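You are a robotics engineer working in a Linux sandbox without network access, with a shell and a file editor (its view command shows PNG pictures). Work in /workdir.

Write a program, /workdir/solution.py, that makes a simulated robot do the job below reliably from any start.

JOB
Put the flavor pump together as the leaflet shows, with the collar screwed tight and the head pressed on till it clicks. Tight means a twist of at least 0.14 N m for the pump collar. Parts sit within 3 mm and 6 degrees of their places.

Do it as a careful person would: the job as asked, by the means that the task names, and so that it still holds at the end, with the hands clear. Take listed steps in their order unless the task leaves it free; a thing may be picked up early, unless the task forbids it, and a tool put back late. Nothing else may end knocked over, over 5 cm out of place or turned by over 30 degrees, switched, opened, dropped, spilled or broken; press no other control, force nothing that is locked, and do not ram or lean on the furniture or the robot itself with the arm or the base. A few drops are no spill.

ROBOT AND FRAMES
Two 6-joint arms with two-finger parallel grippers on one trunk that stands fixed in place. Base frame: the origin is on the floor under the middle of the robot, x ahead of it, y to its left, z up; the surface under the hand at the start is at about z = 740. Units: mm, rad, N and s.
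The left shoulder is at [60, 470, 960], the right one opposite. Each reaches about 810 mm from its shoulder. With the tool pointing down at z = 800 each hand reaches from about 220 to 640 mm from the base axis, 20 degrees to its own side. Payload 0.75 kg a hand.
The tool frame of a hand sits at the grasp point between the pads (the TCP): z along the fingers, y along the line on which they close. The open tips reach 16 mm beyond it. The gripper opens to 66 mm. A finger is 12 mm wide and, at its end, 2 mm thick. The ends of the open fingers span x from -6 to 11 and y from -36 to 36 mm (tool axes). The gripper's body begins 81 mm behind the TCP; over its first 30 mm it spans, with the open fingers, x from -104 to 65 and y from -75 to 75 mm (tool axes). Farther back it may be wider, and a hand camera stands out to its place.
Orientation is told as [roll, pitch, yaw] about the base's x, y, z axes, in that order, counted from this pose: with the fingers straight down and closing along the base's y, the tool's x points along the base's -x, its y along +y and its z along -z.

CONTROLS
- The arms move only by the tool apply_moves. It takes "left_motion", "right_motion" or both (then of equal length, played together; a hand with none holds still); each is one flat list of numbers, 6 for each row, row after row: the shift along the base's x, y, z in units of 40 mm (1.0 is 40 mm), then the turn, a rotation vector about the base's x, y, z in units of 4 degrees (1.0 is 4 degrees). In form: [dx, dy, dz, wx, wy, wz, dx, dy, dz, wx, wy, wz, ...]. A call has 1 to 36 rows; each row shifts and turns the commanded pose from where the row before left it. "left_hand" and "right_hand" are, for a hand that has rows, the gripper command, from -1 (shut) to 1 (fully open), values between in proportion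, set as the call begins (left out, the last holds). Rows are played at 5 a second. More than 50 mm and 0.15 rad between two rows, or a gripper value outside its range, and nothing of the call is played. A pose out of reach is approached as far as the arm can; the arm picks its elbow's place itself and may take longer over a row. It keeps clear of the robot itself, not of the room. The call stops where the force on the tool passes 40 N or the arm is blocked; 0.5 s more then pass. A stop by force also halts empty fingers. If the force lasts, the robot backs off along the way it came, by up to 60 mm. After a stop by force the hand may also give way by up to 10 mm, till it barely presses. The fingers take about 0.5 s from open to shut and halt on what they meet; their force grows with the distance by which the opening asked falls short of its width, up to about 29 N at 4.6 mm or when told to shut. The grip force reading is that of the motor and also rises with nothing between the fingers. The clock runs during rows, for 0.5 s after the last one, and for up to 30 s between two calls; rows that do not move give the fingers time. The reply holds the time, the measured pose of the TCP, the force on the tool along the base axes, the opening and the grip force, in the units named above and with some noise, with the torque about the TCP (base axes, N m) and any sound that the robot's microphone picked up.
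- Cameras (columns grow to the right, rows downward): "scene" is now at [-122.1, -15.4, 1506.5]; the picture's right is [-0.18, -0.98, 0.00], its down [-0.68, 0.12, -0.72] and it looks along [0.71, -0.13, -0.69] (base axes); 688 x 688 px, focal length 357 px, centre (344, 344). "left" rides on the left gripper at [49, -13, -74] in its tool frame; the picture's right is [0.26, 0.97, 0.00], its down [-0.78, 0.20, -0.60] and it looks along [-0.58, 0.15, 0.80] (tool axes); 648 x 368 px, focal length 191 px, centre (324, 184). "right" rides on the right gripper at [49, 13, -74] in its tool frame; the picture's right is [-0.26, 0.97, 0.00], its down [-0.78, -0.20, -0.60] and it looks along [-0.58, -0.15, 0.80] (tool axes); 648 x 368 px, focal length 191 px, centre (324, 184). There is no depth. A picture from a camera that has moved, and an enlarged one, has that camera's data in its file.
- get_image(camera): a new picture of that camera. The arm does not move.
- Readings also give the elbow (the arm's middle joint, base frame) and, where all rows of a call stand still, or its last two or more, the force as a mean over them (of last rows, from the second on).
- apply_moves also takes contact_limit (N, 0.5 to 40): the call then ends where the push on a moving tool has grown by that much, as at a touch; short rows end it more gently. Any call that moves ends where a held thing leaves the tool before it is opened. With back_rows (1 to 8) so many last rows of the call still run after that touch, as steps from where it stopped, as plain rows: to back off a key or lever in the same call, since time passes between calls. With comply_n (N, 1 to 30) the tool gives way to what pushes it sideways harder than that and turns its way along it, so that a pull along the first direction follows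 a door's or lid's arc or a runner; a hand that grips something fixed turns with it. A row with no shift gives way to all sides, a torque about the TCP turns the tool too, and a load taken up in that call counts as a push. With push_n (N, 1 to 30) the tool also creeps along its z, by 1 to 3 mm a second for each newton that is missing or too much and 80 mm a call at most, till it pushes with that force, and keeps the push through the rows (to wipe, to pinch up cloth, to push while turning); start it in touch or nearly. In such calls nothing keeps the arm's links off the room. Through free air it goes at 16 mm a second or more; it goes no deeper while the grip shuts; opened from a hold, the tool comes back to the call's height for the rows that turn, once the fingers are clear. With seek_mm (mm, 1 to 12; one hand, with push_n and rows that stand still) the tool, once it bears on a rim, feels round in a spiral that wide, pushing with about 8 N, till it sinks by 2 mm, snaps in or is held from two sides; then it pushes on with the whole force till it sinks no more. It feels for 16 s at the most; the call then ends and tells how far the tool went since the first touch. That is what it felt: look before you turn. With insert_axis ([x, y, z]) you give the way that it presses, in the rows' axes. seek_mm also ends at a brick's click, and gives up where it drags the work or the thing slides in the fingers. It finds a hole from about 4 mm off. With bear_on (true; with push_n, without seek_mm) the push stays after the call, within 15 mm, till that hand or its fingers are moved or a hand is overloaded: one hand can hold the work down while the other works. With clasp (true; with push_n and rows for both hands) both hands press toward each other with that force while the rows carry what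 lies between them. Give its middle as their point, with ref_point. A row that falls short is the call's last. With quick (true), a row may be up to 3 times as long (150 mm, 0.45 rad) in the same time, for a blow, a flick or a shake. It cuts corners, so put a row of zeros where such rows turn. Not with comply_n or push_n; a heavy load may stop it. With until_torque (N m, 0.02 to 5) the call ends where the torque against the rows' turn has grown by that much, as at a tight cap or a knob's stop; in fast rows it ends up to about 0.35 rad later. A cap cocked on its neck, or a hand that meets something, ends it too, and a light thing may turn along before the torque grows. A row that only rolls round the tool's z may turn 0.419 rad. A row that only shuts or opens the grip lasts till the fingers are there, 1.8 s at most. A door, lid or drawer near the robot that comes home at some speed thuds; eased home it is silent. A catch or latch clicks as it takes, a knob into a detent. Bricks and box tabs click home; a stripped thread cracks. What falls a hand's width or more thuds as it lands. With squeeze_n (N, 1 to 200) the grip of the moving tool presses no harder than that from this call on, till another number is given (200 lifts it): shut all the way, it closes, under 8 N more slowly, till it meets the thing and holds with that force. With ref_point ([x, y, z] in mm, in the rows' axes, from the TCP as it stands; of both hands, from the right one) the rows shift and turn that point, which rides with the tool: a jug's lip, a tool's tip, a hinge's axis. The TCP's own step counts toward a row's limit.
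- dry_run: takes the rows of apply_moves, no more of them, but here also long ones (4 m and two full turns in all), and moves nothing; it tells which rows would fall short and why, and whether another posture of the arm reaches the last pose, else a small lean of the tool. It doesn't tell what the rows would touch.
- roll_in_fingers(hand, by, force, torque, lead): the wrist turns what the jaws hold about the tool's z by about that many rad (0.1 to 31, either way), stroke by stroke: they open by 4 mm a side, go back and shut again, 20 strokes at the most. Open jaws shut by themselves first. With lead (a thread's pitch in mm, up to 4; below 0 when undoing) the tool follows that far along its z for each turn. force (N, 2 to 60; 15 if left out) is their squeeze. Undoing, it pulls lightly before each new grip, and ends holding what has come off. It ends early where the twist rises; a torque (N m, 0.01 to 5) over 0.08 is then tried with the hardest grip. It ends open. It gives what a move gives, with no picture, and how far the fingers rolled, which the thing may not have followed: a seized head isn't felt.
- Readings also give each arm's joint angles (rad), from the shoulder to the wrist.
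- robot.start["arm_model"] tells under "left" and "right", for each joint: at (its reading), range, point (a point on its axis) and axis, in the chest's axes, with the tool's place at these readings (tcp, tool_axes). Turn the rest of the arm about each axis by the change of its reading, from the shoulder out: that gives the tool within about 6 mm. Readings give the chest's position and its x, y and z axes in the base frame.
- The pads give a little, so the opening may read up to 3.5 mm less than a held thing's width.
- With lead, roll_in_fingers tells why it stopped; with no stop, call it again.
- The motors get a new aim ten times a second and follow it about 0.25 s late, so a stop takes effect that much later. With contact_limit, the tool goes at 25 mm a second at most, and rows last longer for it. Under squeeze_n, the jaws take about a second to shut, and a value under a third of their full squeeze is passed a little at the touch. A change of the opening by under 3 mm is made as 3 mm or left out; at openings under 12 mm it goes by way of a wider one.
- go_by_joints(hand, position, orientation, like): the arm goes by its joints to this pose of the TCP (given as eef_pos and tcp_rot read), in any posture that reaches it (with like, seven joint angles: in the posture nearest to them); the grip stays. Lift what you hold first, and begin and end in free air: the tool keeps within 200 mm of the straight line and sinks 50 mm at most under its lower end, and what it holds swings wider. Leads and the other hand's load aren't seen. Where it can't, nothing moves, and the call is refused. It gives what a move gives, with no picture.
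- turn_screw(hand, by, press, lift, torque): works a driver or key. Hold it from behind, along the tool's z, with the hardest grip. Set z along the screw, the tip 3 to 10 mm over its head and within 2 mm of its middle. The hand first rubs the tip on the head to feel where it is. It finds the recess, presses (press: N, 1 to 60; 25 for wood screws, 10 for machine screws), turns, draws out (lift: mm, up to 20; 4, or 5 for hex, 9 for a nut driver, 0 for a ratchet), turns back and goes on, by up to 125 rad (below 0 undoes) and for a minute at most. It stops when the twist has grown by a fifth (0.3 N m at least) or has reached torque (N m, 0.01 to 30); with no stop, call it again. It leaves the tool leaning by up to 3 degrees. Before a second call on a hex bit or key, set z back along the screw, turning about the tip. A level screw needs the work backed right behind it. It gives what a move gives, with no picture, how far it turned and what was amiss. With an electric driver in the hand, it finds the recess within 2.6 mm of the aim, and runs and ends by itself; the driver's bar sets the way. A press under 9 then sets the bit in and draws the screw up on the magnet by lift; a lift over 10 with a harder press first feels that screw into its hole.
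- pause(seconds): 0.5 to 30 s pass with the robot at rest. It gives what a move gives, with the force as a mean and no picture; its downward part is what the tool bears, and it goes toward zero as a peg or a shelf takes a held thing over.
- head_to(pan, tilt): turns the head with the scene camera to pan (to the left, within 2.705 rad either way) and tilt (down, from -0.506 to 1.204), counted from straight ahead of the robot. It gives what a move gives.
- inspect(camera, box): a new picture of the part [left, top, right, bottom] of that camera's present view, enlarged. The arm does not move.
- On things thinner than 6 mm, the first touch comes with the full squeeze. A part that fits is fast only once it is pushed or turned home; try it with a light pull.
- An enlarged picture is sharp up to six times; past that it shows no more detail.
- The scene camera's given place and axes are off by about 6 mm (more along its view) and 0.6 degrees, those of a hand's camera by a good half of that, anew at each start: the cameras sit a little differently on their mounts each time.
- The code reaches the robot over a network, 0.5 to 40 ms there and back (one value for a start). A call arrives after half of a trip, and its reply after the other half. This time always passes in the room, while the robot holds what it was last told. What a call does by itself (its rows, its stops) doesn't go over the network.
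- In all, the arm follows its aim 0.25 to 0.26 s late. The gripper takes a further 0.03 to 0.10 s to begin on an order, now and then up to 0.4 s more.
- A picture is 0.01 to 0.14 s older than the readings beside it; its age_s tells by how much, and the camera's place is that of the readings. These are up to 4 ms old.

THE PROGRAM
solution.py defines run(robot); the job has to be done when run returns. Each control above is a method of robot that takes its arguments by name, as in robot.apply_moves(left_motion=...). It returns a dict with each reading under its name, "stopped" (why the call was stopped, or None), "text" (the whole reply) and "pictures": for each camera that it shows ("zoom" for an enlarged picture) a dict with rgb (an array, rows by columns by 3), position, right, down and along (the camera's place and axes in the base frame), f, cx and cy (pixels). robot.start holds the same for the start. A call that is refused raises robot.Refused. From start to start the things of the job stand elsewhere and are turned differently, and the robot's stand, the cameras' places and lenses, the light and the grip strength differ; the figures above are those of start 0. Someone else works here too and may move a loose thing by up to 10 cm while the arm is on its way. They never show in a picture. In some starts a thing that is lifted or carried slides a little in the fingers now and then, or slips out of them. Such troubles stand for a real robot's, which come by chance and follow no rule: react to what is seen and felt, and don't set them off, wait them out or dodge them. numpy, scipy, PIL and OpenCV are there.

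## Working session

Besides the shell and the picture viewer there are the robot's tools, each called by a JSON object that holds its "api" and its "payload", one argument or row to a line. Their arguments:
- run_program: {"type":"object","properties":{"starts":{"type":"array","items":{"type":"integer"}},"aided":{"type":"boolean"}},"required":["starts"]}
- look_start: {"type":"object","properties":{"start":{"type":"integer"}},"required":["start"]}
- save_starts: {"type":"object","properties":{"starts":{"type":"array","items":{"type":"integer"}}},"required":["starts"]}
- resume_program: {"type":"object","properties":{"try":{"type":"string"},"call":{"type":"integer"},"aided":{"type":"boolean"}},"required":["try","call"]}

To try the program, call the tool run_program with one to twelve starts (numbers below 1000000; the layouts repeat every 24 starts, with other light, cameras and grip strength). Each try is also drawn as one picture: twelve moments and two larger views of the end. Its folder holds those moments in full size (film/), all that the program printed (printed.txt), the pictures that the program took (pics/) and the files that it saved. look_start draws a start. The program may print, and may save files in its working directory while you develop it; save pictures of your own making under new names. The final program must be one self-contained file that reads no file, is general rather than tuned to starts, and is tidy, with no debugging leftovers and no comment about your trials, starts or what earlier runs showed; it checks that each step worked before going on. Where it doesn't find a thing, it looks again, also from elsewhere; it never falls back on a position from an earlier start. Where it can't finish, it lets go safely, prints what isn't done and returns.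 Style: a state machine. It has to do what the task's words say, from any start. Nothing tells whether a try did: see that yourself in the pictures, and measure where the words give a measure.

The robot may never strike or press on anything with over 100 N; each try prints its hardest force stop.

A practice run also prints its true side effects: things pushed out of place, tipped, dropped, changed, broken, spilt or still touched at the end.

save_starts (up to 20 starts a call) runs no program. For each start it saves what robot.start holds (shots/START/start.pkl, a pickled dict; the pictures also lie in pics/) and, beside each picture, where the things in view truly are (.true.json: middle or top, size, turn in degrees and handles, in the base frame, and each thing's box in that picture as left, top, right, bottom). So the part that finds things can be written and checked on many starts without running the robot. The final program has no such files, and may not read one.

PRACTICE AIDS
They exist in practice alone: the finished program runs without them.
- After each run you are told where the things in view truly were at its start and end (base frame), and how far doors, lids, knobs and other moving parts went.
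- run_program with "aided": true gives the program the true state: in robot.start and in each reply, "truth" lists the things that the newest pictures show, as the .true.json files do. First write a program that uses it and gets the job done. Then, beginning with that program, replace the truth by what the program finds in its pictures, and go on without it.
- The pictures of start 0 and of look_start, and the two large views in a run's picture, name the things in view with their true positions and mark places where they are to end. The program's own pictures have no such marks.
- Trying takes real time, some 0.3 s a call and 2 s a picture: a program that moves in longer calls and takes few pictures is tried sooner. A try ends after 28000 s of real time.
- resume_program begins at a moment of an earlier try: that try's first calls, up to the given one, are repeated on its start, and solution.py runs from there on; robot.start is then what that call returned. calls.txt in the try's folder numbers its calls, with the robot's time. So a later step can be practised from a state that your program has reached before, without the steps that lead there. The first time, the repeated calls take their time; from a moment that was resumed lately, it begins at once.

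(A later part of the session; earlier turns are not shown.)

```bash
cd /workdir/dev; cat head.py shapes.py world.py scan.py
```

```text
"""Puts the flavor pump together."""
from contextlib import suppress
from enum import Enum, auto
from itertools import product, zip_longest
from operator import itemgetter

import cv2
import numpy as np
from scipy.optimize import least_squares
from scipy.spatial.transform import Rotation
TABLE = 740.0

STAND = Shape([Loft([(12, 0), (12, 30)], rims=[1], core=(43, 73), sides=False)],
              [Loft([(4, 8), (4, 30)], rims=[1], core=(25.5, 25.5), at=(0, 42.5, 0), sides=False),
               Loft([(21.5, 20), (21.5, 30)], rims=[1], at=(0, -34.7, 0), sides=False)])
BLOCK = Shape([Loft([(6, 0), (6, 34)], rims=[0, 1], core=(89, 24))])
JAR = Shape([Loft([(6, 0), (6, 81), (5, 84)], rims=[0, 2], core=(22, 22)), Loft([(17.3, 84), (17.3, 105)], rims=[1])],
            [Loft([(14.2, 80), (14.2, 105)], rims=[1], sides=False)], True,
            [Loft([(2.1, 8), (2.1, 76)], core=(22, 22)), Loft([(14.2, 86), (14.2, 105)], rims=[1]),
             Loft([(17.3, 104), (17.3, 105)], rims=[1], sides=False)])
BARREL = Shape([Loft([(4, 0), (4, 29), (12.5, 37.3), (12.5, 110)], rims=[2, 3]), Loft([(17.5, 94), (17.5, 97)], rims=[0, 1])],
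               [Loft([(9.3, 40), (9.3, 109), (10.4, 110)], rims=[1], sides=False)])
BALL = Shape([Sphere(6.0)])
SPRING = Shape([Loft([(8.8, 0), (8.8, 37.6)], rims=[0, 1])], clear=True)
PLUNGER = Shape([Loft([(9, 0), (9, 13)], rims=[0, 1]), Loft([(5, 13), (5, 73), (4, 74)], rims=[2])])
COLLAR = Shape([Loft([(22.4, 0), (22.4, 34)], rims=[0, 1])],
               [Loft([(5.55, 0), (5.55, 33), (6.6, 34)], rims=[1, 2], sides=False), Loft([(19, 0), (19, 31)], rims=[0], sides=False)])
RING = Shape([Loft([(11, 0), (11, 14)], rims=[0, 1])],
             [Loft([(5.4, 0), (5.4, 13), (6.45, 14)], rims=[1, 2], sides=False)])
CUP = Shape([Loft([(19.5, 0), (23.5, 51.3)], rims=[0, 1])], [Loft([(18.5, 1), (22.4, 51.3)], rims=[1], sides=False)])
HEAD = Shape([Loft([(13.7, 0), (13.7, 14), (14.6, 14.1), (17, 25.8), (14, 28)], rims=[0, 3, 4]),
              Loft([(3.55, 17), (3.55, 66)], at=(0, 0, 20.5), axes=about(0, np.pi / 2 + 0.03)),
              Loft([(3.55, 0), (3.55, 9)], rims=[0], at=(0, -77, 0))])

# Colours against the table's, as mean and spread of log brightness, red less green and green less blue.
GREY = ((-0.2, -0.12, -0.23), (0.25, 0.04, 0.05))
BROWN = ((-0.8, 0.13, -0.03), (0.25, 0.07, 0.08))
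CLEAR = ((-0.2, -0.07, -0.09), (0.2, 0.035, 0.045))
WHITE = ((-0.08, -0.09, -0.17), (0.25, 0.05, 0.06))
STEEL = ((-0.33, -0.07, -0.17), (0.45, 0.08, 0.14))
BLACK = ((-1.0, -0.11, -0.24), (0.25, 0.06, 0.09))
RED = ((-0.66, 0.73, -0.14), (0.3, 0.2, 0.1))
def lattice(corners, step):
    """Points through the hull of some corners, about step apart."""
    corners = np.array(corners, float)
    t = np.linspace(0, 1, 40)[:, None, None, None]
    points = (corners[:, None] * t + corners[None] * (1 - t)).reshape(-1, 3)
    return np.vstack([corners, points[np.unique(np.round(points / step), axis=0, return_index=True)[1]]])


def box(xs, ys, zs):
    return [(x, y, z) for x in xs for y in ys for z in zs]


HAND_BOXES = [box((30, 68), (-32, 32), (-62, -105)), box((-35, 35), (-75, 75), (-81, -111)),
              box((-104, 38), (-40, 40), (-105, -200))]
HAND_POINTS = np.vstack([lattice(b, 22) for b in HAND_BOXES])
FINGER_POINTS = np.vstack([lattice(Fingers.HULLS[0], 7), lattice(Fingers.HULLS[1], 14)])
HAND = Shape([Loft([(10, -81), (10, 17)], core=(18, 52)), Loft([(20, -230), (20, -62)], core=(66, 55), at=(-18, 0, 0))])
SPARE_TURN = np.array([0.12, 0.04, 0.12, 0.12, 0.12, 0.12])


def hand_points(gap):
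    return np.vstack([*Fingers(gap).spread(FINGER_POINTS), HAND_POINTS])


def at_rest(shape, axes):
    """The pose in which a shape that is turned like axes touches the ground, with its middle over the origin."""
    return pose([*-(axes @ shape.middle)[:2], -(shape.skin @ axes[2]).min()], axes)


def stands(place):
    return bool(place[2, 2] > 0.97)


class Thing:
    """A thing of the job. Its pose is in the room or, while it is held, in its holder's tool frame; None if unknown.

    symmetry: the turn after which it is the same again, 0 if it is round. likeness: the least share of its
    outline that shows in a picture. base: the thing that it sits on, None for the table. home: where it last
    rested before it was lost. seen: the tones of the scene's views while it was there.
    """

    def __init__(self, name, shape, tint, grips=(), symmetry=0.0, likeness=0.5, reversible=False):
        self.name, self.shape, self.tint, self.grips = name, shape, tint, grips
        self.symmetry, self.likeness, self.reversible = symmetry, likeness, reversible
        self.pose = self.base = self.holder = self.grip = self.home = None
        self.pivot, self.seen = np.eye(4), []

    def place(self):
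        return self.pose if self.holder is None else self.holder.tool() @ self.pose

    def skin(self):
        return apply(self.place(), self.shape.skin)

    def lose(self):
        """Forgets where a part is. The stand and the block keep their poses, which their riders go by."""
        if self.grips and self.pose is not None:
            self.home = self.home if self.holder else self.pose
            self.pose = self.base = self.holder = None

    def period(self, place):
        """The turn about the plumb line after which it is the same again, at a pose."""
        return self.symmetry if abs(place[2, 2]) > 0.99 else 2 * np.pi

    def attitudes(self, rest, step):
        """The pose rest in all its turns about the plumb line."""
        return [spun(yaw) @ rest for yaw in np.arange(0, max(self.period(rest) - 1e-6, 1e-6), step)]

    def tumbles(self):
        """Poses on the ground in all attitudes, about 15 degrees apart. A reversible thing has its top up or near."""
        step = np.pi / 12
        turns = [about(2, heading) @ about(1, lean) @ about(2, roll) for lean in np.arange(1 if self.shape is BALL else 13) * step
                 for heading in np.linspace(0, 2 * np.pi, max(round(24 * np.sin(lean)), 1), endpoint=False)
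                 for roll in np.arange(0, max(self.symmetry - 1e-6, 1e-6), step)]
        return [at_rest(self.shape, axes) for axes in turns if not self.reversible or axes[:, 2] @ [-0.2, 0, 1] > -0.01]


class Grip:
    """The fingers close on width at height on a part's axis, which crosses the pads at depth along them.

    A low grip is taken with the fingertips on the surface that the part rests on. steepest: the hand's greatest
    lean there, in degrees. use: whether the grip serves a part that stands, one that has fallen over, or both.
    risk: what it costs to lift a part with it that doesn't stand. grace: how much nearer to things the fingertips may come.
    """

    def __init__(self, height, width, depth, low=False, squeeze=200, steepest=70, use=("standing", "fallen"), risk=0):
        self.height, self.width, self.point = height, width, np.array([2.0, 0, depth])
        self.low, self.squeeze, self.steepest, self.use, self.risk = low, squeeze, steepest, use, risk
        self.opening, self.grace = min(width + 14, 66), 12 if low else 7 if "standing" in use else 2

    def tool(self, spin, tilt):
        return pose(UP * self.height, tool_axes(spin, tilt)) @ pose(-self.point)


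def clearance(points, obstacles, floor=TABLE):
    """Each point's distance from the table, the leaflet behind the work, the robot's trunk and the obstacles."""
    x, _, z = points.T
    room = np.minimum.reduce([z - floor, 720 + 0.25 * (z - TABLE) - x, np.maximum(x - 172, z - 842), x - 70])
    for shape, place in obstacles:
        near = np.linalg.norm(points - apply(place, shape.middle), axis=1) < shape.radius + 40
        if near.any():
            room[near] = np.minimum(room[near], shape.distance(apply(inv(place), points[near])))
    return np.minimum(room, 40)


def buried(points, obstacles):
    """Whether some of the points lie well inside the table or the obstacles."""
    return points[:, 2].min() < TABLE - 6 or any(shape.holds(apply(inv(place), points), 5).any() for shape, place in obstacles)


def strain(arm, q):
    """How badly a posture suits fine work; infinite where the arm can't take it."""
    kin = arm.kin
    if q is None or q[2] < 0.62 or q[4] < 0.25 or (np.abs(q - kin.limits.mean(1)) > np.ptp(kin.limits, axis=1) / 2 - SPARE_TURN).any():
        return np.inf
    stretch = (1 / np.sin(min(q[2] - kin.crook, np.pi / 2)) - 1) / 0.25
    bend = max(0.55 - q[4], 0) / 0.15
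    return stretch ** 2 + bend ** 2 + (q[3] / 1.3) ** 4 + (q[5] / 2.0) ** 4


def route(arm, goal, points, obstacles, margin=18.0):
    """Joint postures to goal that keep the hand's points clear: straight if it can be, else over the top."""
    start = arm.joints()

    def room(q):
        return clearance(apply(arm.tool(q), points), obstacles).min()

    def raised(q, height):
        up = arm.solve(shifted(arm.tool(q), UP * min(height, 60)))
        up, left = (q, height) if up is None or up[2] < 0.6 or up[4] < 0.22 else (up, max(height - 60, 0))
        return [up, up - [0, left / 600, 0, 0, 0, 0]]

    def spaced(corners):
        for a, b in zip(corners, corners[1:]):
            count = int(np.abs(b - a).max() / 0.04) + 1
            yield from (a + (b - a) * (k + 1) / count for k in range(count))

    ends = [(arm.tool(q)[:3, 3], room(q)) for q in (start, goal)]
    best, most = None, -np.inf
    for first, last in ((0, 0), (40, 0), (0, 40), (40, 40), (90, 30), (30, 90), (90, 90), (160, 60), (60, 160), (170, 170), (260, 260)):
        path = list(spaced([start, *raised(start, first), *raised(goal, last)[::-1], goal]))
        spare = np.inf
        for q in path:
            place = arm.tool(q)[:3, 3]
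            need = min(margin, *(have - 2 + 0.25 * np.hypot(*(place - end)[:2]) for end, have in ends))
            spare = min(spare, room(q) - need)
            if spare < min(most, 0):
                break
        if spare >= 0:
            return path
        if spare > most:
            best, most = path, spare
    return best if most > -margin / 2 else None


SPINS = np.radians(np.arange(-180, 180, 10))
TILTS = np.radians(np.arange(-175, 181, 5))
FORWARD = (TILTS > np.radians(7)) & (TILTS < np.radians(72))
RELAY = 5
SIGHT_LINE = np.linspace(RIGHT_MOUNT[:3, 3] * [1, 0, 1], [12, 0, -12], 9)


def lean_of(tool):
    return np.degrees(np.arccos(np.clip(-tool[2, 2], -1, 1)))


def hold_cost(arm, grip, tool, obstacles, rise=50):
    """How badly it suits an arm to come down to the pose tool with its fingers a little open."""
    cost = strain(arm, arm.solve(tool)) if lean_of(tool) < 80 else np.inf
    if cost < 30:
        cost = max(cost, strain(arm, arm.solve(shifted(tool, UP * rise))))
    if cost < 30:
        points = hand_points(grip.opening)
        grace = grip.grace * np.clip((points[:, 2] + 30) / 40, 0, 1)
        room = min((clearance(apply(shifted(tool, UP * up), points), obstacles) + grace).min() for up in (0, 20, 40))
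        if room > 5:
            sight = min(clearance(apply(shifted(tool, UP * up), SIGHT_LINE), obstacles, floor=0).min() for up in (0, 20))
            return cost + (max(16 - room, 0) / 4) ** 2 + (np.clip(12 - sight, 0, 12) / 4) ** 2
    return np.inf


def hold_costs(arm, part, place, grip, obstacles, tilts, steepest, rise):
    """The cost of holding a part at place, by tilt and spin of the hand in the part's frame."""
    costs = np.full((len(TILTS), len(SPINS)), np.inf)
    for i, j in product(np.flatnonzero(tilts), range(len(SPINS))):
        local = grip.tool(SPINS[j], TILTS[i])
        tool = place @ local
        if lean_of(tool) < steepest + 1 and abs(tool[2, 1]) < 0.15:
            cost = hold_cost(arm, grip, tool, obstacles, rise)
            if np.isfinite(cost) and part.shape.distance(apply(local, hand_points(grip.opening))).min() > 1.5:
                costs[i, j] = cost + 1.6 * (lean_of(tool) / steepest) ** 2
    return costs


def free_spots(part, obstacles, fallen):
    """Poses on the table, near both arms, in which a part can be stood or, if fallen is set, also laid."""
    axes = part.place()[:3, :3]
    laid = at_rest(part.shape, about(1, np.pi / 2) @ about(2, np.arctan2(axes[2, 1], -axes[2, 0])))
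    standing = part.attitudes(np.eye(4), np.pi / 2) * (part.shape is not BARREL)
    lying = part.attitudes(laid, np.pi / 6) * fallen
    spots = [shifted(attitude, [x, y, TABLE]) for attitude, x, y in
             [*product(standing, (340, 400, 460), range(-180, 181, 60)), *product(lying, (330, 400), range(-240, 241, 120))]]
    return [spot for spot in spots if clearance(apply(spot, part.shape.skin), obstacles, floor=0).min() > 20]


class Plan:
    """One way to carry a part to goal: the tool's pose in the part's frame as it takes it and as it leaves it."""

    def __init__(self, cost, arm, grip, take, leave, goal):
        self.cost, self.arm, self.grip, self.take, self.leave, self.goal = cost, arm, grip, take, leave, goal


class Planner:
    """Finds a way to carry a part to a goal, by way of spots on the table where one grip won't do.

    A hold is an arm, a grip, a tilt and a spin. Holds that are the same to the part are of one kind.
    """

    def __init__(self, arms, part, obstacles):
        self.arms, self.part, self.obstacles = arms, part, obstacles
        self.fallen = not stands(part.pose)
        arm, grip, tilt, spin = np.indices((len(arms), len(part.grips), len(TILTS), len(SPINS)))
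        keys = arm, grip, tilt * (part.shape is not BALL), spin % max(round(part.symmetry / (SPINS[1] - SPINS[0])), 1)
        self.kinds = np.ravel_multi_index(keys, [key.max() + 1 for key in keys])

    def holds(self, place, rise=50, last=False):
        """The cost of each hold at place. The last place, and all places of a part that stands, take a forward tilt."""
        tilts = FORWARD | (self.fallen and not last)
        costs = np.full(self.kinds.shape, np.inf)
        for (a, arm), (g, grip) in product(enumerate(self.arms), enumerate(self.part.grips)):
            if ("fallen" if self.fallen else "standing") in grip.use or stands(place) and self.fallen:
                steepest = 70 if last else grip.steepest
                costs[a, g] = hold_costs(arm, self.part, place, grip, self.obstacles, tilts, steepest, rise)
                costs[a, g] += g / 2 + grip.risk * (not stands(place))
        return costs

    def takes(self, failed):
        """The cost of each hold where the part is, raised for those like the failed ones: arm and pose of the tool."""
        costs = self.holds(self.part.pose)
        for (a, g, i, j), (arm, tool) in product(np.argwhere(np.isfinite(costs)), failed):
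            if arm is self.arms[a] and alike(tool, self.part.pose @ self.part.grips[g].tool(SPINS[j], TILTS[i]), 25, 0.22):
                costs[a, g, i, j] += 6
        return costs

    def by_kind(self, costs):
        least = np.full(self.kinds.max() + 1, np.inf)
        np.minimum.at(least, self.kinds, costs)
        return least

    def leg(self, takes, leaves, goal):
        total = self.by_kind(takes) + self.by_kind(leaves)
        take, leave = (np.unravel_index(np.where(self.kinds == total.argmin(), costs, np.inf).argmin(), costs.shape)
                       for costs in (takes, leaves))
        grip = self.part.grips[take[1]]
        return Plan(total.min(), self.arms[take[0]], grip, *(grip.tool(SPINS[h[3]], TILTS[h[2]]) for h in (take, leave)), goal)

    def first_leg(self, goal, rise, failed):
        """The way straight to goal or, where that is awkward, to a spot from which it goes on more easily."""
        takes, leaves = self.takes(failed), self.holds(goal, rise, last=True)
        best = self.leg(takes, leaves, goal)
        spots = free_spots(self.part, self.obstacles, self.fallen) if best.cost > 14 else []
        if spots:
            holds = [self.holds(spot) for spot in spots]
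            kinds = np.array([self.by_kind(costs) for costs in holds])
            legs = np.array([(kinds + row).min(1) for row in kinds])
            onward = (kinds + self.by_kind(leaves)).min(1)
            for _ in range(2):
                onward = np.minimum(onward, np.maximum(legs, onward).min(1) + RELAY)
            totals = np.maximum((kinds + self.by_kind(takes)).min(1), onward) + RELAY + 0.01 * onward
            if totals.min() < best.cost:
                best = self.leg(takes, holds[totals.argmin()], spots[totals.argmin()])
        if not np.isfinite(best.cost):
            raise Setback(f"no hand can take the {self.part.name} to its place")
        return best


def plan_swing(arms, part, grip, obstacles):
    """The arm, the tilt and the range of spins with which a part is best turned where it sits."""
    options = []
    for arm in arms:
        costs = hold_costs(arm, part, part.pose, grip, obstacles, FORWARD, 70, 10)
        for t, first, count in product(np.flatnonzero(FORWARD), range(len(SPINS)), (3, 4, 5, 6)):
            worst = costs[t].take(range(first, first + count + 1), mode="wrap").max()
            options.append((worst + TILTS[t] + 20 / count, arm, TILTS[t], SPINS[first] + np.radians([10 * count, 0])))
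    cost, *swing = min(options, key=lambda option: option[0])
    SAY("  swing", swing[0].side, cost, np.degrees(swing[1]), np.degrees(swing[2]))
    if not np.isfinite(cost):
        raise Setback(f"no hand can turn the {part.name}")
    return swing
SPOT_STEP = 3.0


def spots_in(xs, ys):
    x, y = np.meshgrid(np.arange(*xs, SPOT_STEP), np.arange(*ys, SPOT_STEP))
    return np.dstack([x, y, np.full(x.shape, TABLE)])


def best_spot(spots, scores):
    return scores.max(), spots.reshape(-1, 3)[scores.argmax()]


def gather(picture, spots, images, points):
    """For each spot on the table, the mean of what the images hold where the points lie from that spot."""
    view = inv(picture.pose)
    lens = np.array([[picture.f, 0, picture.centre[0]], [0, picture.f, picture.centre[1]], [0, 0, 1]])
    return np.mean([cv2.warpPerspective(image, lens @ np.column_stack([view[:3, :2] * SPOT_STEP, seen]),
                                        spots.shape[1::-1], flags=cv2.WARP_INVERSE_MAP)
                    for image, seen in zip(images, apply(view, points + spots[0, 0]))], axis=0, dtype=np.float32)


def match(picture, edges, shape, attitude, spots, spacing):
    """For each spot, how well the outline of a shape that rests there lies on a picture's edges."""
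    points, _, normals = picture.contour(shape, inv(picture.pose) @ shifted(attitude, spots.mean((0, 1))), spacing)
    if len(points) < 8:
        return np.zeros(spots.shape[:2])
    every = len(points) // 70 + 1
    return gather(picture, spots, [edges[k] for k in directions(normals[::every])], apply(attitude, points[::every])) / 255


class Ray:
    """The line that rises from a point along a way."""

    def __init__(self, point, way=UP):
        self.point, self.slope = point, way / way[2]

    def at(self, height):
        """Its point at a height over the table."""
        return self.point + self.slope * (TABLE + height - self.point[2])


class Overview:
    """A picture of the table, made ready to be searched for things. xs, ys: the part that it is to cover."""

    def __init__(self, picture, xs, ys, piece=1000):
        self.picture, self.view, self.spots = picture, inv(picture.pose), spots_in(xs, ys)
        self.pieces = [((x, min(x + piece, xs[1])), (y, min(y + piece, ys[1])))
                       for x in np.arange(*xs, piece) for y in np.arange(*ys, piece)]
        self.open = 1 - picture.blocked
        self.edges = [m * self.open for m in picture.edge_maps(2.0)]
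        tones, shown = (gather(picture, self.spots, [image], np.zeros((1, 3))) for image in (picture.tone, self.open))
        self.table = np.median(tones[shown > 0], axis=0) if shown.any() else 0

    def colour(self, thing):
        mean, spread = np.float32(thing.tint)
        return self.open / (1 + (((self.picture.tone - self.table - mean) / spread) ** 2).sum(2) / 3)

    def search(self, thing, attitudes, obstacles=(), pieces=None):
        """For each piece, the free spot and the attitude that suit the thing's outline and colour best."""
        colours = [self.colour(thing) ** 2] * len(thing.shape.inside)
        for piece in pieces or self.pieces:
            spots, best = spots_in(*piece), (0.0, None)
            free = np.ones(spots.shape[:2])
            for shape, place in obstacles:
                free *= shape.distance(apply(inv(place), spots + UP * 8)) > 3
            for attitude in attitudes:
                scores = free * match(self.picture, self.edges, thing.shape, attitude, spots, 6)
                scores *= np.sqrt(gather(self.picture, spots, colours, apply(attitude, thing.shape.inside)))
                score, spot = best_spot(spots, scores)
                if score > best[0]:
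                    best = score, shifted(attitude, spot)
            yield best

    def settle(self, thing, place):
        """The pose, slid and turned on the table till the outline fits best, and how well it fits."""
        def moved(x):
            return pose(place[:3, 3] + [x[0], x[1], 0], about(2, x[2]) @ place[:3, :3])

        x, _, shares = fit(lambda x: [(self.picture, thing.shape, self.view @ moved(x))], [4, 4, 0.08], widths=(3, 2, 1.3, 1.0))
        return moved(x), np.nan_to_num(shares[0])

    def patches(self, thing, earlier, known):
        """Patches of a lost thing's colour and size, beside the known things and new since the earlier tones, if any."""
        picture, likely = self.picture, self.colour(thing)
        if earlier is not None:
            change = cv2.GaussianBlur(picture.tone - earlier, (0, 0), 1.0) * np.float32([1, 2.5, 2.5])
            likely *= np.clip(np.linalg.norm(change, axis=2) / 0.08 - 0.7, 0, 1)
        for other in known:
            cv2.fillConvexPoly(likely, picture.hull(apply(self.view, other.skin())), 0)
        scores = gather(picture, self.spots, [likely], UP[None] * 20)
        scores = cv2.GaussianBlur(scores, (0, 0), 0.45 * thing.shape.radius / SPOT_STEP)
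        for _ in range(4):
            score, spot = best_spot(self.spots, scores)
            yield score, Ray(spot + UP * 20, picture.pose[:3, 3] - spot - UP * 20)
            scores *= np.linalg.norm(self.spots - spot, axis=2) > thing.shape.radius + 15


def pick_out(overviews, thing, attitudes, obstacles=(), pieces=None):
    """The best match of a thing in some overviews: its rating, which is over 1 for a true one, and its pose."""
    found = [(*best, view) for view in overviews for best in view.search(thing, attitudes, obstacles, pieces)]
    best = (0.0, None)
    for score, place, view in sorted(found, key=itemgetter(0), reverse=True)[:3]:
        if score > 0.1:
            place, share = view.settle(thing, place)
            best = max(best, (np.sqrt(score * share) / (0.8 * thing.likeness), place), key=itemgetter(0))
    return best


def confirm(overviews, thing, place, reach=9):
    """The like, for a thing that is thought to be at about this pose."""
    x, y = place[:2, 3]
    piece = ((x - reach, x + reach + 1), (y - reach, y + reach + 1))
    return pick_out(overviews, thing, [shifted(place, [-x, -y, -TABLE])], pieces=[piece])


def suspects(overviews, earlier, thing, known):
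    """The rays on which a lost thing may be, the likeliest first."""
    found = [patch for view, tones in zip_longest(overviews, earlier) for patch in view.patches(thing, tones, known)]
    rays = []
    for score, ray in sorted(found, key=itemgetter(0), reverse=True):
        if score > 0.11 and all(np.linalg.norm(ray.point - other.point) > 30 for other in rays):
            rays.append(ray)
    return rays[:4]


def sift(pictures, thing, ray, levels):
    """The poses near a ray, in any attitude and on any of the levels, whose outlines suit several pictures best."""
    maps, radius = [], thing.shape.radius
    for picture in pictures:
        slack = 0.6 * max(radius / 16, 1.5) * picture.f / np.linalg.norm(picture.pose[:3, 3] - ray.point)
        disc = cv2.getStructuringElement(cv2.MORPH_ELLIPSE, (2 * int(slack) + 1,) * 2)
        maps.append([np.where(picture.blocked, np.uint8(64), cv2.GaussianBlur(cv2.dilate(m, disc), (0, 0), slack))
                     for m in picture.edge_maps(2.0)])
    found = []
    for rest, level in product(thing.tumbles(), levels):
        attitude = shifted(rest, UP * level)
        middle = ray.at(apply(attitude, thing.shape.middle)[2])
        spots = spots_in(*(middle[:2, None] + np.array([-1, 1]) * (25 + radius / 2)))
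        score, spot = best_spot(spots, sum(match(p, m, thing.shape, attitude, spots, 14) for p, m in zip(pictures, maps)))
        found.append((score, shifted(attitude, spot)))
    return [place for _, place in sorted(found, key=itemgetter(0), reverse=True)[:16]]
```

```bash
cd /workdir/dev; cat arm.py eyes.py build.py; cat xdev.py xslip.py
```

```text
TOOL_SHIFT = pose([0.9, 0.4, -2.2])
FRICTION = np.array([1.6, 0, 4.0, 0, 1.0, 0]) * 1e-3
SAG = {1: -0.009, -1: -0.038}
SLACK = np.array([0.3, 0.3, 1.5, 0.015, 0.015, 0.015])


def jacobian(point, points, lines):
    return np.vstack([np.cross(lines, point - points).T, lines.T])


class Setback(Exception):
    """Something didn't come off."""


class Link:
    """The robot, with its newest readings."""

    def __init__(self, robot):
        self.robot, self.readings = robot, dict(robot.start)

    def __call__(self, control, **arguments):
        reply = getattr(self.robot, control)(**arguments)
        self.readings.update(reply)
        return reply


class Arm:
    """One arm. Poses are true poses: the readings corrected by the joints' offsets."""

    def __init__(self, link, side):
        self.link, self.side = link, side
        self.kin = Kinematics(link.readings["arm_model"][side], np.round(link.readings["chest position"]))
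        self.offsets = np.zeros(6)
        self.lag = np.array([0, 0, -0.005, 0, -0.002, 0])
        self.sag = dict(SAG)
        self.anchor()

    def reading(self, name):
        return self.link.readings[f"{self.side}_{name}"]

    def read_pose(self):
        return pose(self.reading("eef_pos"), Rotation.from_euler("xyz", self.reading("tcp_rot")).as_matrix() @ TOOL_DOWN)

    def joints(self):
        """Joint readings, sharpened by the finer reading of the tool's place."""
        q = np.delete(self.reading("joint angles"), 2)
        tool, points, lines = self.kin.chain(q)
        weights = np.repeat([1 / 150, 1.0], 3)
        slopes = jacobian(tool[:3, 3], points, lines) * weights[:, None]
        miss = between(tool, self.read_pose()) * weights
        return q + np.linalg.solve(slopes.T @ slopes + 0.02 * np.eye(6), slopes.T @ miss)

    def tool(self, q=None):
        return self.kin.forward((self.joints() if q is None else q) + self.offsets) @ TOOL_SHIFT

    def solve(self, tool):
        q = self.kin.inverse(tool @ inv(TOOL_SHIFT))
        return None if q is None else q - self.offsets

    def anchor(self):
        """Gives the robot an aim that holds the arm where it is, so that its aim is known from here on."""
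        self.way = np.zeros(6)
        self.aim = self.lead(self.joints(), self.way)
        tool = self.kin.forward(self.aim)
        try:
            self.link("go_by_joints", hand=self.side, position=tool[:3, 3].tolist(), like=self.reading("joint angles"),
                      orientation=Rotation.from_matrix(tool[:3, :3] @ TOOL_DOWN).as_euler("xyz").tolist())
        except self.link.robot.Refused:
            self.aim = self.joints()

    def lever(self, q):
        """How far the wrist is out from the shoulder, in units of its usual reach."""
        return np.hypot(*(self.kin.chain(q)[1][3] - self.kin.shoulder)[:2]) / 550

    def lead(self, q, way):
        """The aim that holds the joints at q when they have come the given way."""
        aim = q + self.lag + way * FRICTION
        aim[1] = q[1] + np.interp(way[1], [-1, 1], [self.sag[-1], self.sag[1]]) * self.lever(q)
        return aim

    def learn(self, before):
        """Takes the joints' lag behind their aim from a move through free air."""
        q = self.joints()
        self.lag = np.clip(self.lag + 0.4 * (self.aim - q - self.way * FRICTION - self.lag), -0.018, 0.012)
        if abs(self.way[1]) == 1:
            way = int(self.way[1])
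            sag = (self.aim[1] - q[1]) / self.lever(q)
            if (q[1] - before[1]) * way > 0.003 or (sag - self.sag[way]) * way > 0:
                self.sag[way] = np.clip((sag + self.sag[way]) / 2, SAG[way] - 0.012, SAG[way] + 0.012)

    def push(self):
        """The upward force on the tool, as the shoulder feels it."""
        tool, points, lines = self.kin.chain(self.joints())
        slope = jacobian(tool[:3, 3], points, lines)[:, 1]
        return slope @ np.append(self.reading("wrist_force"), 1000 * np.array(self.reading("torque"))) / slope[2]

    def play(self, aims, **options):
        """Sends joint aims as rows; False where the robot stopped short."""
        steps = [self.aim]
        for aim in aims:
            way = between(self.kin.forward(steps[-1]), self.kin.forward(aim))
            count = int(max(np.linalg.norm(way[:3]) / 42, np.linalg.norm(way[3:]) / 0.13)) + 1
            steps += list(np.linspace(steps[-1], aim, count + 1)[1:])
        for first in range(0, len(steps) - 1, 36):
            batch = steps[first:first + 37]
            poses = [self.kin.forward(q) for q in batch]
            rows = np.array([between(a, b) for a, b in zip(poses, poses[1:])]) / np.repeat([40, np.radians(4)], 3)
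            reply = self.link("apply_moves", **{f"{self.side}_motion": rows.ravel().tolist()}, **options)
            if reply["stopped"] or "out of reach" in reply["text"]:
                SAY("  stop", self.side, reply["stopped"], "reach" if "out of reach" in reply["text"] else "", self.tool()[:3, 3], self.gap())
                self.anchor()
                return False
            self.aim = batch[-1]
        return True

    def follow(self, path, speed=1.0, **options):
        """Runs through joint postures in even rows, leading each joint by its sag and its friction."""
        aims, last = [self.aim], self.joints()
        for q in path:
            self.way = np.clip(self.way + (q - last) / 0.003, -1, 1)
            aims += [self.lead(last + 0.1 * (q - last), self.way), self.lead(q, self.way)]
            last = q
        aims = np.array(aims)
        places = np.array([self.kin.forward(q)[:3, 3] for q in aims])
        turns = np.abs(np.diff(aims, axis=0))
        lengths = np.maximum.reduce([np.linalg.norm(np.diff(places, axis=0), axis=1) / 25,
                                     turns.max(1) / 0.07, turns.sum(1) / 0.14, np.full(len(turns), 1e-6)])
        marks = np.append(0, np.cumsum(lengths)) / speed
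        times = np.linspace(0, marks[-1], int(marks[-1]) + 2)[1:]
        rows = np.column_stack([np.interp(times, marks, column) for column in aims.T])
        return self.play([*rows, rows[-1]], **options)

    def line(self, start, goal):
        """Postures along a straight line, or None where it leaves the reach."""
        way = between(start, goal)
        count = int(max(np.linalg.norm(way[:3]) / 10, np.linalg.norm(way[3:]) / 0.05)) + 1
        path = [self.solve(pose(start[:3, 3] + t * way[:3], turn(t * way[3:]) @ start[:3, :3]))
                for t in np.linspace(0, 1, count + 1)[1:]]
        return None if any(q is None for q in path) else path

    def slide(self, goal, **options):
        path = self.line(self.tool(), goal)
        if path is None or not self.follow(path, 0.4, **options):
            raise Setback(f"the {self.side} arm was stopped")

    def park(self):
        """Eases the shoulder to the middle of its friction, where it doesn't creep."""
        if self.way[1]:
            self.way[1] = 0
            aim = self.aim.copy()
            aim[1] = self.lead(self.joints(), self.way)[1]
            self.play([aim, aim])

    def miss(self, goal, point):
        return between(self.tool() @ pose(point), goal @ pose(point))

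    def joint_step(self, move, point, resting=()):
        """The turns that give a point of the tool a small move, without the resting joints."""
        q = self.joints()
        slopes = jacobian(apply(self.tool(q), point), *self.kin.chain(q + self.offsets)[1:]) / SLACK[:, None]
        slopes[:, list(resting)] = 0
        return np.linalg.solve(slopes.T @ slopes + np.eye(6) / 0.03 ** 2, slopes.T @ (move / SLACK))

    def jog(self, move, point, resting=()):
        step = self.joint_step(move, point, resting)
        way = np.where(np.abs(step) > 2e-4, np.sign(step), self.way * (np.arange(6) != 1))
        aim = self.aim + step + (way - self.way) * FRICTION
        if way[1] != self.way[1]:
            aim[1] = self.lead(self.joints() + step, way * 0.85)[1]
        self.way = way
        return self.play([aim, aim])

    def settle(self, goal, point=(0, 0, 0), level=0.5, height=1.2, rounds=14):
        """Brings a point of the tool to where it is in the pose goal, in free air."""
        for _ in range(rounds):
            miss, before = self.miss(goal, point), self.joints()
            off, turned = np.hypot(*miss[:2]), np.abs(miss[3:]).max()
            TRACE.append([0, *miss[:3], self.push(), self.way[1], 1e3 * (self.aim - before)[1], 1e3 * self.sag[1], 1e3 * self.sag[-1], self.lever(before)])
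            if self.push() > 7:
                raise Setback(f"the {self.side} hand has met something")
            if off < level and abs(miss[2]) < height and turned < 0.015:
                break
            resting = [0] * int(off < 1.5 and turned < 0.02) + [1] * int(abs(miss[2]) < height)
            gain = 0.55 if off < 1.5 else 0.85
            if not self.jog(miss * [gain, gain, 0.85, 0.4, 0.4, 0.4], point, resting):
                raise Setback(f"the {self.side} arm was stopped")
            self.learn(before)

    def sink(self, goal, point=(0, 0, 0), steer=0.0, force=4.2):
        """Lowers a point of the tool to where it is in goal, or till it presses with force.

        It is steered closely for the first steer mm and loosely after that. Returns the height that is left.
        """
        top = -self.miss(goal, point)[2]
        for _ in range(int(max(top, 0) / 2) + 15):
            miss = self.miss(goal, point)
            TRACE.append([1, *miss[:3], self.push(), self.way[1], 1e3 * (self.aim - self.joints())[1], *self.reading("wrist_force")])
            if miss[2] > -0.7 or self.push() > force:
                break
            closely = top + miss[2] < steer
            gain = 0.5 if closely else 0.4 * max(1 - 1.5 / max(np.hypot(*miss[:2]), 0.1), 0)
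            drop = min(2.0 if closely else 3.0, max(-miss[2], 1.5))
            if not self.jog(np.array([*miss[:2] * gain, -drop, 0, 0, 0]), point):
                raise Setback(f"the {self.side} arm was stopped")
        return -self.miss(goal, point)[2]

    def bear_down(self, goal, point, force):
        """Presses straight down towards goal, with up to force; True once something has clicked."""
        for _ in range(45):
            miss = self.miss(goal, point)
            TRACE.append([2, *miss[:3], self.push(), *np.degrees(miss[3:]), self.gap()])
            if miss[2] > 0 or self.push() > force:
                break
            aim = self.aim + self.joint_step(np.array([*miss[:2] * 0.6, -3.0, *miss[3:] * 0.4]), point)
            went_on = self.play([aim, aim])
            if any(sound in self.link.readings["text"] for sound in ("snap", "click")):
                return True
            if not went_on:
                break
        return False

    def relax(self):
        """Takes the load off all joints."""
        self.way = np.zeros(6)
        aim = self.lead(self.joints(), self.way)
        self.play([*np.linspace(self.aim, aim, 6)[1:], aim])

    def gap(self):
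        return self.reading("finger_gap")

    def grip(self, gap, **options):
        self.park()
        self.play([self.aim] * 5, **{f"{self.side}_hand": float(np.clip(gap / 33 - 1, -1, 1))}, **options)
        return self.gap()
def rigid(axes):
    u, _, vt = np.linalg.svd(axes)
    return u @ vt


RIGHT_MOUNT = pose([48.6, 13, -74], rigid(np.array([[-0.257, 0.9664, 0], [-0.7747, -0.206, -0.5977],
                                                    [-0.5777, -0.1536, 0.8017]]).T))
MOUNTS = {"right": RIGHT_MOUNT, "left": np.diag([1, -1, 1, 1]) @ RIGHT_MOUNT @ np.diag([-1, 1, 1, 1])}


def on_table(x, y, yaw):
    return pose([x, y, TABLE], about(2, yaw))


class Camera:
    def __init__(self, link, name):
        self.link, self.name = link, name
        self.whole = Picture(link.robot.start["pictures"][name])

    def shoot(self, points=None, margin=1.15):
        """A new picture, enlarged round the given points of the room if there are any."""
        size = self.whole.size
        if points is not None:
            pixels = self.whole.pixels(apply(inv(self.place()), points))
            half = np.clip((np.ptp(pixels, axis=0) / size).max() * margin, 1 / 6, 1) * size / 2
            middle = np.clip((pixels.min(0) + pixels.max(0)) / 2, half, size - half)
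            box = np.clip(np.round([middle - half, middle + half]), 0, size)
        if points is None or half[0] > 0.45 * size[0]:
            picture = Picture(self.link("get_image", camera=self.name)["pictures"][self.name])
        else:
            picture = Picture(self.link("inspect", camera=self.name, box=box.ravel().tolist())["pictures"]["zoom"])
        picture.pose = self.place()
        return picture


class SceneCamera(Camera):
    def __init__(self, link):
        super().__init__(link, "scene")
        self.pose = self.whole.pose

    def place(self):
        return self.pose


class HandCamera(Camera):
    def __init__(self, link, arm):
        super().__init__(link, arm.side)
        self.arm, self.mount = arm, MOUNTS[arm.side]

    def place(self):
        return self.arm.tool() @ self.mount

    def takes_in(self, tool, point):
        """Whether a point of the room lies well within the view from the pose tool."""
        pixel = self.whole.pixels(apply(inv(tool @ self.mount), point))
        return (np.abs(pixel / self.whole.size - 0.5) < 0.4).all()

    def shoot(self, points=None, margin=1.15, mask=True):
        picture = super().shoot(points, margin)
        picture.joints = self.arm.joints()
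        if mask:
            Fingers(self.arm.reading("finger_gap")).block(picture, inv(self.mount))
        return picture

    def find_mount(self, pictures):
        """Finds how the camera sits on the hand from the open fingers."""
        fingers, nominal = Fingers(self.arm.reading("finger_gap")), MOUNTS[self.name]
        results = [fit(lambda x: [(p, fingers, inv(nominal @ nudge(x))) for p in pictures], [2.3, 2.3, 4.5, 0.005, 0.005, 0.005],
                       np.pad(start, (0, 3)), (4, 2, 1.2, 0.8)) for start in product((-4, 0, 4), (-4, 0, 4), (-10, -3, 3, 10))]
        x, _, shares = max(results, key=lambda result: result[2].mean())
        if not shares.mean() > 0.55:
            raise Setback(f"the {self.name} fingers don't show in their camera")
        self.mount = nominal @ nudge(x)
        for picture in pictures:
            fingers.block(picture, inv(self.mount))


def resect(picture, tool, mount, stand):
    """True tool pose from one picture of the stand, its covariance, and how well the outline fits."""
    def frame(x):
        return inv(tool @ nudge(x) @ mount) @ stand

    guesses = [np.array([0, 0, 0, a, b, c]) for a in (-0.05, 0, 0.05) for b in (-0.06, 0, 0.06) for c in (-0.05, 0, 0.05)]
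    results = []
    for _, index, shift in sweep(picture, [picture.outline(STAND, frame(x))[1:] for x in guesses], 25)[:3]:
        start = guesses[index].copy()
        start[:3] = -mount[:3, :3] @ np.append(shift, 0) * apply(frame(start), [0, 0, 30])[2] / picture.f
        results.append(fit(lambda x: [(picture, STAND, frame(x))], [15] * 3 + [0.08] * 3, start, (4, 3, 2, 1.2, 0.8, 0.8)))
        if results[-1][2][0] > 0.7:
            break
    x, info, shares = max(results, key=lambda r: r[2][0])
    return tool @ nudge(x), np.linalg.inv(info), shares[0]


def find_offsets(arms, views, stand):
    """Joint offsets of both arms and the stand's pose, from tool poses seen relative to the stand."""
    spread = np.array([0.025, 0.015, 0.015, 0.06, 0.06, 0.06] * 2 + [15, 15, 0.03])

    def misses(z):
        x = z * spread
        found = [z]
        for arm, joints, seen, covariance in views:
            k = 6 * arms.index(arm)
            tool = arm.kin.forward(joints + x[k:k + 6]) @ TOOL_SHIFT
            error = inv(stand @ pose([x[12], x[13], 0], about(2, x[14])) @ seen) @ tool
            noise = covariance + np.diag([0.8 ** 2] * 3 + [0.004 ** 2] * 3)
            found.append(np.linalg.solve(np.linalg.cholesky(noise), between(np.eye(4), error)))
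        return np.concatenate(found)

    result = least_squares(misses, np.zeros(15), loss="soft_l1", f_scale=2.0)
    x = result.x * spread
    for k, arm in enumerate(arms):
        arm.offsets = x[6 * k:6 * k + 6]
    return stand @ pose([x[12], x[13], 0], about(2, x[14])), np.abs(result.fun[15:]).reshape(-1, 6).max(1)
import sys,re
args=sys.argv[1:];final='--final' in args;args=[a for a in args if a!='--final']
parts='kin vis arm shapes eyes scan world cell job'.split()+args
head=open('/workdir/dev/head.py').read()
out=head.rstrip('\n')+'\n\n'
for p in parts:
    s=open('/workdir/dev/'+p+'.py').read()
    s=re.sub(r'^(import numpy as np|import cv2|from scipy.spatial.transform import Rotation)\n','',s,flags=re.M)
    if final: s=re.sub(r'^ *(SAY\(|SHOW\(|TRACE\.|RATINGS\.|STROKES\.|ENTER\(|PEER\(|DEV\().*\n','',s,flags=re.M)
    out+=s.strip('\n')+'\n\n\n'
open('/workdir/solution.py','w').write(out.rstrip('\n')+'\n')
import pickle,time,os,traceback,resource
np.set_printoptions(precision=2,suppress=True,linewidth=160)
RUNNAME=[None];LOGGED={};LOG=[];TRACE=[];RATINGS=[];STROKES=[];PLAYS=[];NCALL=[0];NSHOW=[0];LINES=[];TRUTH={};JOB=[None];TAG=['']
def SAY(*a):
    LINES.append(' '.join(str(round(float(v),2) if isinstance(v,(float,np.floating)) else v) for v in a))
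    open('say.txt','a').write(LINES[-1]+'\n')
_print=print
def print(*a): SAY('!!',*a);_print(*a)
def keep(tag,pic,**kw):
    LOG.append(dict(tag=tag,png=cv2.imencode('.png',pic.rgb)[1],f=pic.f,centre=pic.centre,pose=pic.pose,blocked=np.packbits(pic.blocked),**kw))
def overlay(pic,items,text=''):
    im=(255*(pic.rgb/255.)**0.7).astype(np.uint8);im[pic.blocked>0]=im[pic.blocked>0]*0.8+np.array([0,0,40])
    for k,it in enumerate(items):
        for u in pic.outline(*it)[1]: cv2.circle(im,tuple(int(round(v*8)) for v in u),7,[(0,255,0),(255,0,255),(0,200,255)][k%3],-1,cv2.LINE_AA,3)
    if pic.size[1]<400: im=im[::-1,::-1].copy()
    cv2.putText(im,text,(4,18),0,0.6,(255,255,0),2,cv2.LINE_AA);return im
def put(im,tag):
    os.makedirs('v',exist_ok=True);cv2.imwrite('v/%03d_%s.jpg'%(NSHOW[0],tag.replace(' ','_')),im[...,::-1]);NSHOW[0]+=1
def SHOW(things,sights,shares,x):
    tag=TAG[0]+' '+things[0].name.split()[-1];pics=[]
    for s in sights:
        if s[0] not in pics: pics.append(s[0])
    for p in pics:
        if hasattr(p,'shown'): continue
        p.shown=1;idx=[i for i,s in enumerate(sights) if s[0] is p]
        keep(tag,p,n=NSHOW[0],frames=[sights[i][2] for i in idx],things=[t.name for t in things],call=NCALL[0])
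        put(overlay(p,[sights[i][1:] for i in idx],'%d %s %s'%(NSHOW[0],tag,shares[idx])),tag)
    SAY('   ',NSHOW[0]-1,things[0].name.split()[-1],shares,*np.round(x[:6*len(things)].reshape(-1,6)*[1,1,1,57.3,57.3,57.3],1))
_mo=Cell.make_out
def _quiet(*a):
    global SHOW
    s=SHOW;SHOW=lambda *a:None
    try: return _mo(*a)
    finally: SHOW=s
Cell.make_out=_quiet
def DEV(c,part,pics,ray,found):
    point=ray.point
    f=sorted(found[1:],key=lambda f:-f[0]);seen=[]
    for m,p in f:
        k=(int(m),int(np.degrees(np.arccos(min(p[2,2],1)))),int(np.degrees(np.arctan2(p[1,2],p[0,2]))),int(np.degrees(np.arctan2(p[2,1],-p[2,0]))%90))
        if not any(abs(k[1]-s[1])+abs(k[2]-s[2])*(k[1]>8)<10 for s in seen): seen.append(k)
    SAY('  made out',NSHOW[0],part.name,point,None if part.pose is None else apply(part.pose,part.shape.middle),seen[:4]);tell(part)
    for p in pics: keep('seek',p,name=part.name,point=point,slope=ray.slope,truth=dict(TRUTH),n=NSHOW[0],call=NCALL[0],poses={t.name:t.pose for t in c.things},home=part.home)
    put(np.hstack([overlay(p,[] if part.pose is None else [(part.shape,inv(p.pose)@part.pose)],'%d seek %s'%(NSHOW[0],part.name)) for p in pics]),'seek')
NAMES={'stand':'pump stand','drying block':'drying block','jar':'square pump jar','barrel':'pump barrel','ball':'valve ball','spring':'return spring','plunger':'pump plunger','collar':'pump collar','dose ring':'dose ring','cup':'dosing cup','head':'pump head'}
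_call=Link.__call__
def _logged(self,control,**kw):
    NCALL[0]+=1
    r=_call(self,control,**kw);self.text=r.get('text','')
    for l in self.text.split('\n'):
        if l.startswith('heard'): SAY('  ',l,'call',NCALL[0])
    if r.get('pictures'):
        for t in r.get('truth',[]): TRUTH[t['name']]=dict(t,call=NCALL[0])
    return r
Link.__call__=_logged
_play=Arm.play
def _played(self,aims,**kw):
    ok=_play(self,aims,**kw)
    PLAYS.append(dict(n=NCALL[0],side=self.side,rows=len(aims),aim=self.aim.copy(),q=self.joints(),tool=self.tool(),text=self.link.text,force=self.reading('wrist_force'),torque=self.reading('torque'),gap=self.gap(),t=self.link.readings['clock'],push=self.push(),kw=kw,trace=len(TRACE)))
    return ok
Arm.play=_played
_ov=Overview.__init__
def _kept(self,picture,*a):
    _ov(self,picture,*a);keep('overview',picture,args=a,call=NCALL[0],truth=dict(TRUTH));LOGGED[id(picture.tone)]=(RUNNAME[0],NCALL[0],len(LOG)-1)
Overview.__init__=_kept
def dump(): pickle.dump(dict(log=LOG,trace=TRACE,plays=PLAYS,ratings=RATINGS,strokes=STROKES),open('log.pkl','wb'))
def tell(*things):
    for t in things:
        u=TRUTH.get(NAMES[t.name])
        if u: SAY('   truth',t.name,u['centre'],u['foot_top_z'],u['yaw'],u['tilt'],'@',u['call'])
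def ENTER(job,state):
    c=job.cell;ix=lambda l,v:None if v is None else l.index(v)
    if TAG[0] in('check','screw') and JOB[0] is not None: tell(JOB[0])
    TAG[0]=state.name.lower();JOB[0]=job.step.part if job.steps else None
    SAY(state.name,JOB[0].name if JOB[0] else '','call',NCALL[0],'t',int(c.link.readings['clock']),'cpu',int(time.process_time()),'MB',resource.getrusage(0).ru_maxrss//1024)
    s=dict(n=NCALL[0],show=NSHOW[0],state=state.name,readings={k:v for k,v in c.link.readings.items() if k!='pictures'},arms=[{k:getattr(a,k) for k in('offsets','lag','sag','way','aim')} for a in c.arms],mounts=[c.cameras[a].mount for a in c.arms],
           things=[(t.pose,ix(c.arms,t.holder),ix(c.things,t.base),ix(list(t.grips),t.grip)) for t in c.things],homes=[(t.home,[LOGGED[id(v)] for v in t.seen]) for t in c.things],scene=c.scene.pose,left=len(job.steps),job={k:v for k,v in job.__dict__.items() if k not in('cell','steps','failed')})
    os.makedirs('ck',exist_ok=True);pickle.dump(s,open('ck/%d.pkl'%NCALL[0],'wb'))
def restore(robot,run,n,live=True):
    s=pickle.load(open(f'/workdir/runs/{run}/ck/{n}.pkl','rb'));first=pickle.load(open(f'/workdir/runs/{run}/start.pkl','rb'))
    robot.start={**first,**s['readings'],**{k:v for k,v in robot.start.items() if k!='pictures'}}
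    if live: pickle.dump(first,open('start.pkl','wb'))
    _a=Arm.anchor;Arm.anchor=lambda self:None;job=Job(robot);Arm.anchor=_a;c=job.cell;NCALL[0]=s['n'];NSHOW[0]=s['show']
    for a,d,m in zip(c.arms,s['arms'],s['mounts']):
        a.__dict__.update(d);c.cameras[a].mount=m
    at=lambda l,i:None if i is None else l[i]
    for t,(p,h,b,g) in zip(c.things,s['things']): t.pose,t.holder,t.base,t.grip=p,at(c.arms,h),at(c.things,b),at(t.grips,g)
    logs={};made={}
    def view(key):
        key=(key[0] or run,*key[1:])
        if key not in made:
            e=logs.setdefault(key[0],None) or logs.update({key[0]:pickle.load(open(f'/workdir/runs/{key[0]}/log.pkl','rb'))}) or logs[key[0]];e=e['log'][key[2]]
            v=made[key]=Picture(dict(rgb=cv2.imdecode(e['png'],1),f=e['f'],cx=e['centre'][0]+.5,cy=e['centre'][1]+.5,position=e['pose'][:3,3],right=e['pose'][:3,0],down=e['pose'][:3,1],along=e['pose'][:3,2])).tone;LOGGED[id(v)]=key
        return made[key]
    for t,(h,seen) in zip(c.things,s.get('homes',[])): t.home,t.seen=h,[view(k) for k in seen]
    c.scene.pose=s['scene'];job.steps=job.steps[len(job.steps)-s['left']:];job.__dict__.update(s['job'])
    return job,State[s['state']]
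RESUME=None
def run(robot):
    try:
        if RESUME: job,state=restore(robot,*RESUME)
        else:
            pickle.dump(dict(robot.start),open('start.pkl','wb'));job,state=Job(robot),State.CALIBRATE
        job.run(state)
    except Exception: SAY(traceback.format_exc());_print(traceback.format_exc()[-300:])
    finally: dump()
DROPS={'jar':3};STOP_AFTER='jar';RNG=[None]
_travel=Cell.travel
def _slipping(self,arm,tool):
    part=self.load(arm)
    if RNG[0] is None: RNG[0]=np.random.default_rng(int(abs(self.link.robot.start['left_eef_pos'][0]+self.scene.pose[0,3])*100))
    if part and TAG[0]=='insert' and DROPS.get(part.name,0)>0:
        DROPS[part.name]-=1
        path=route(arm,arm.solve(tool),self.bulk(arm),self.obstacles()+[(HAND,self.other(arm).tool())]);f=RNG[0].uniform(0,.85);k=int(f*len(path))
        if k: arm.follow(path[:k])
        SAY('  drop',part.name,f,apply(part.place(),part.shape.middle),part.skin()[:,2].min()-TABLE)
        arm.grip(min(arm.gap()+12,66));arm.grip(0);raise Setback('dropped on purpose')
    _travel(self,arm,tool)
Cell.travel=_slipping
_check=Job.check
def _checked(self):
    name=self.step.part.name;s=_check(self)
    return State.FINISH if name==STOP_AFTER and s is State.SURVEY else s
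Job.check=_checked
```

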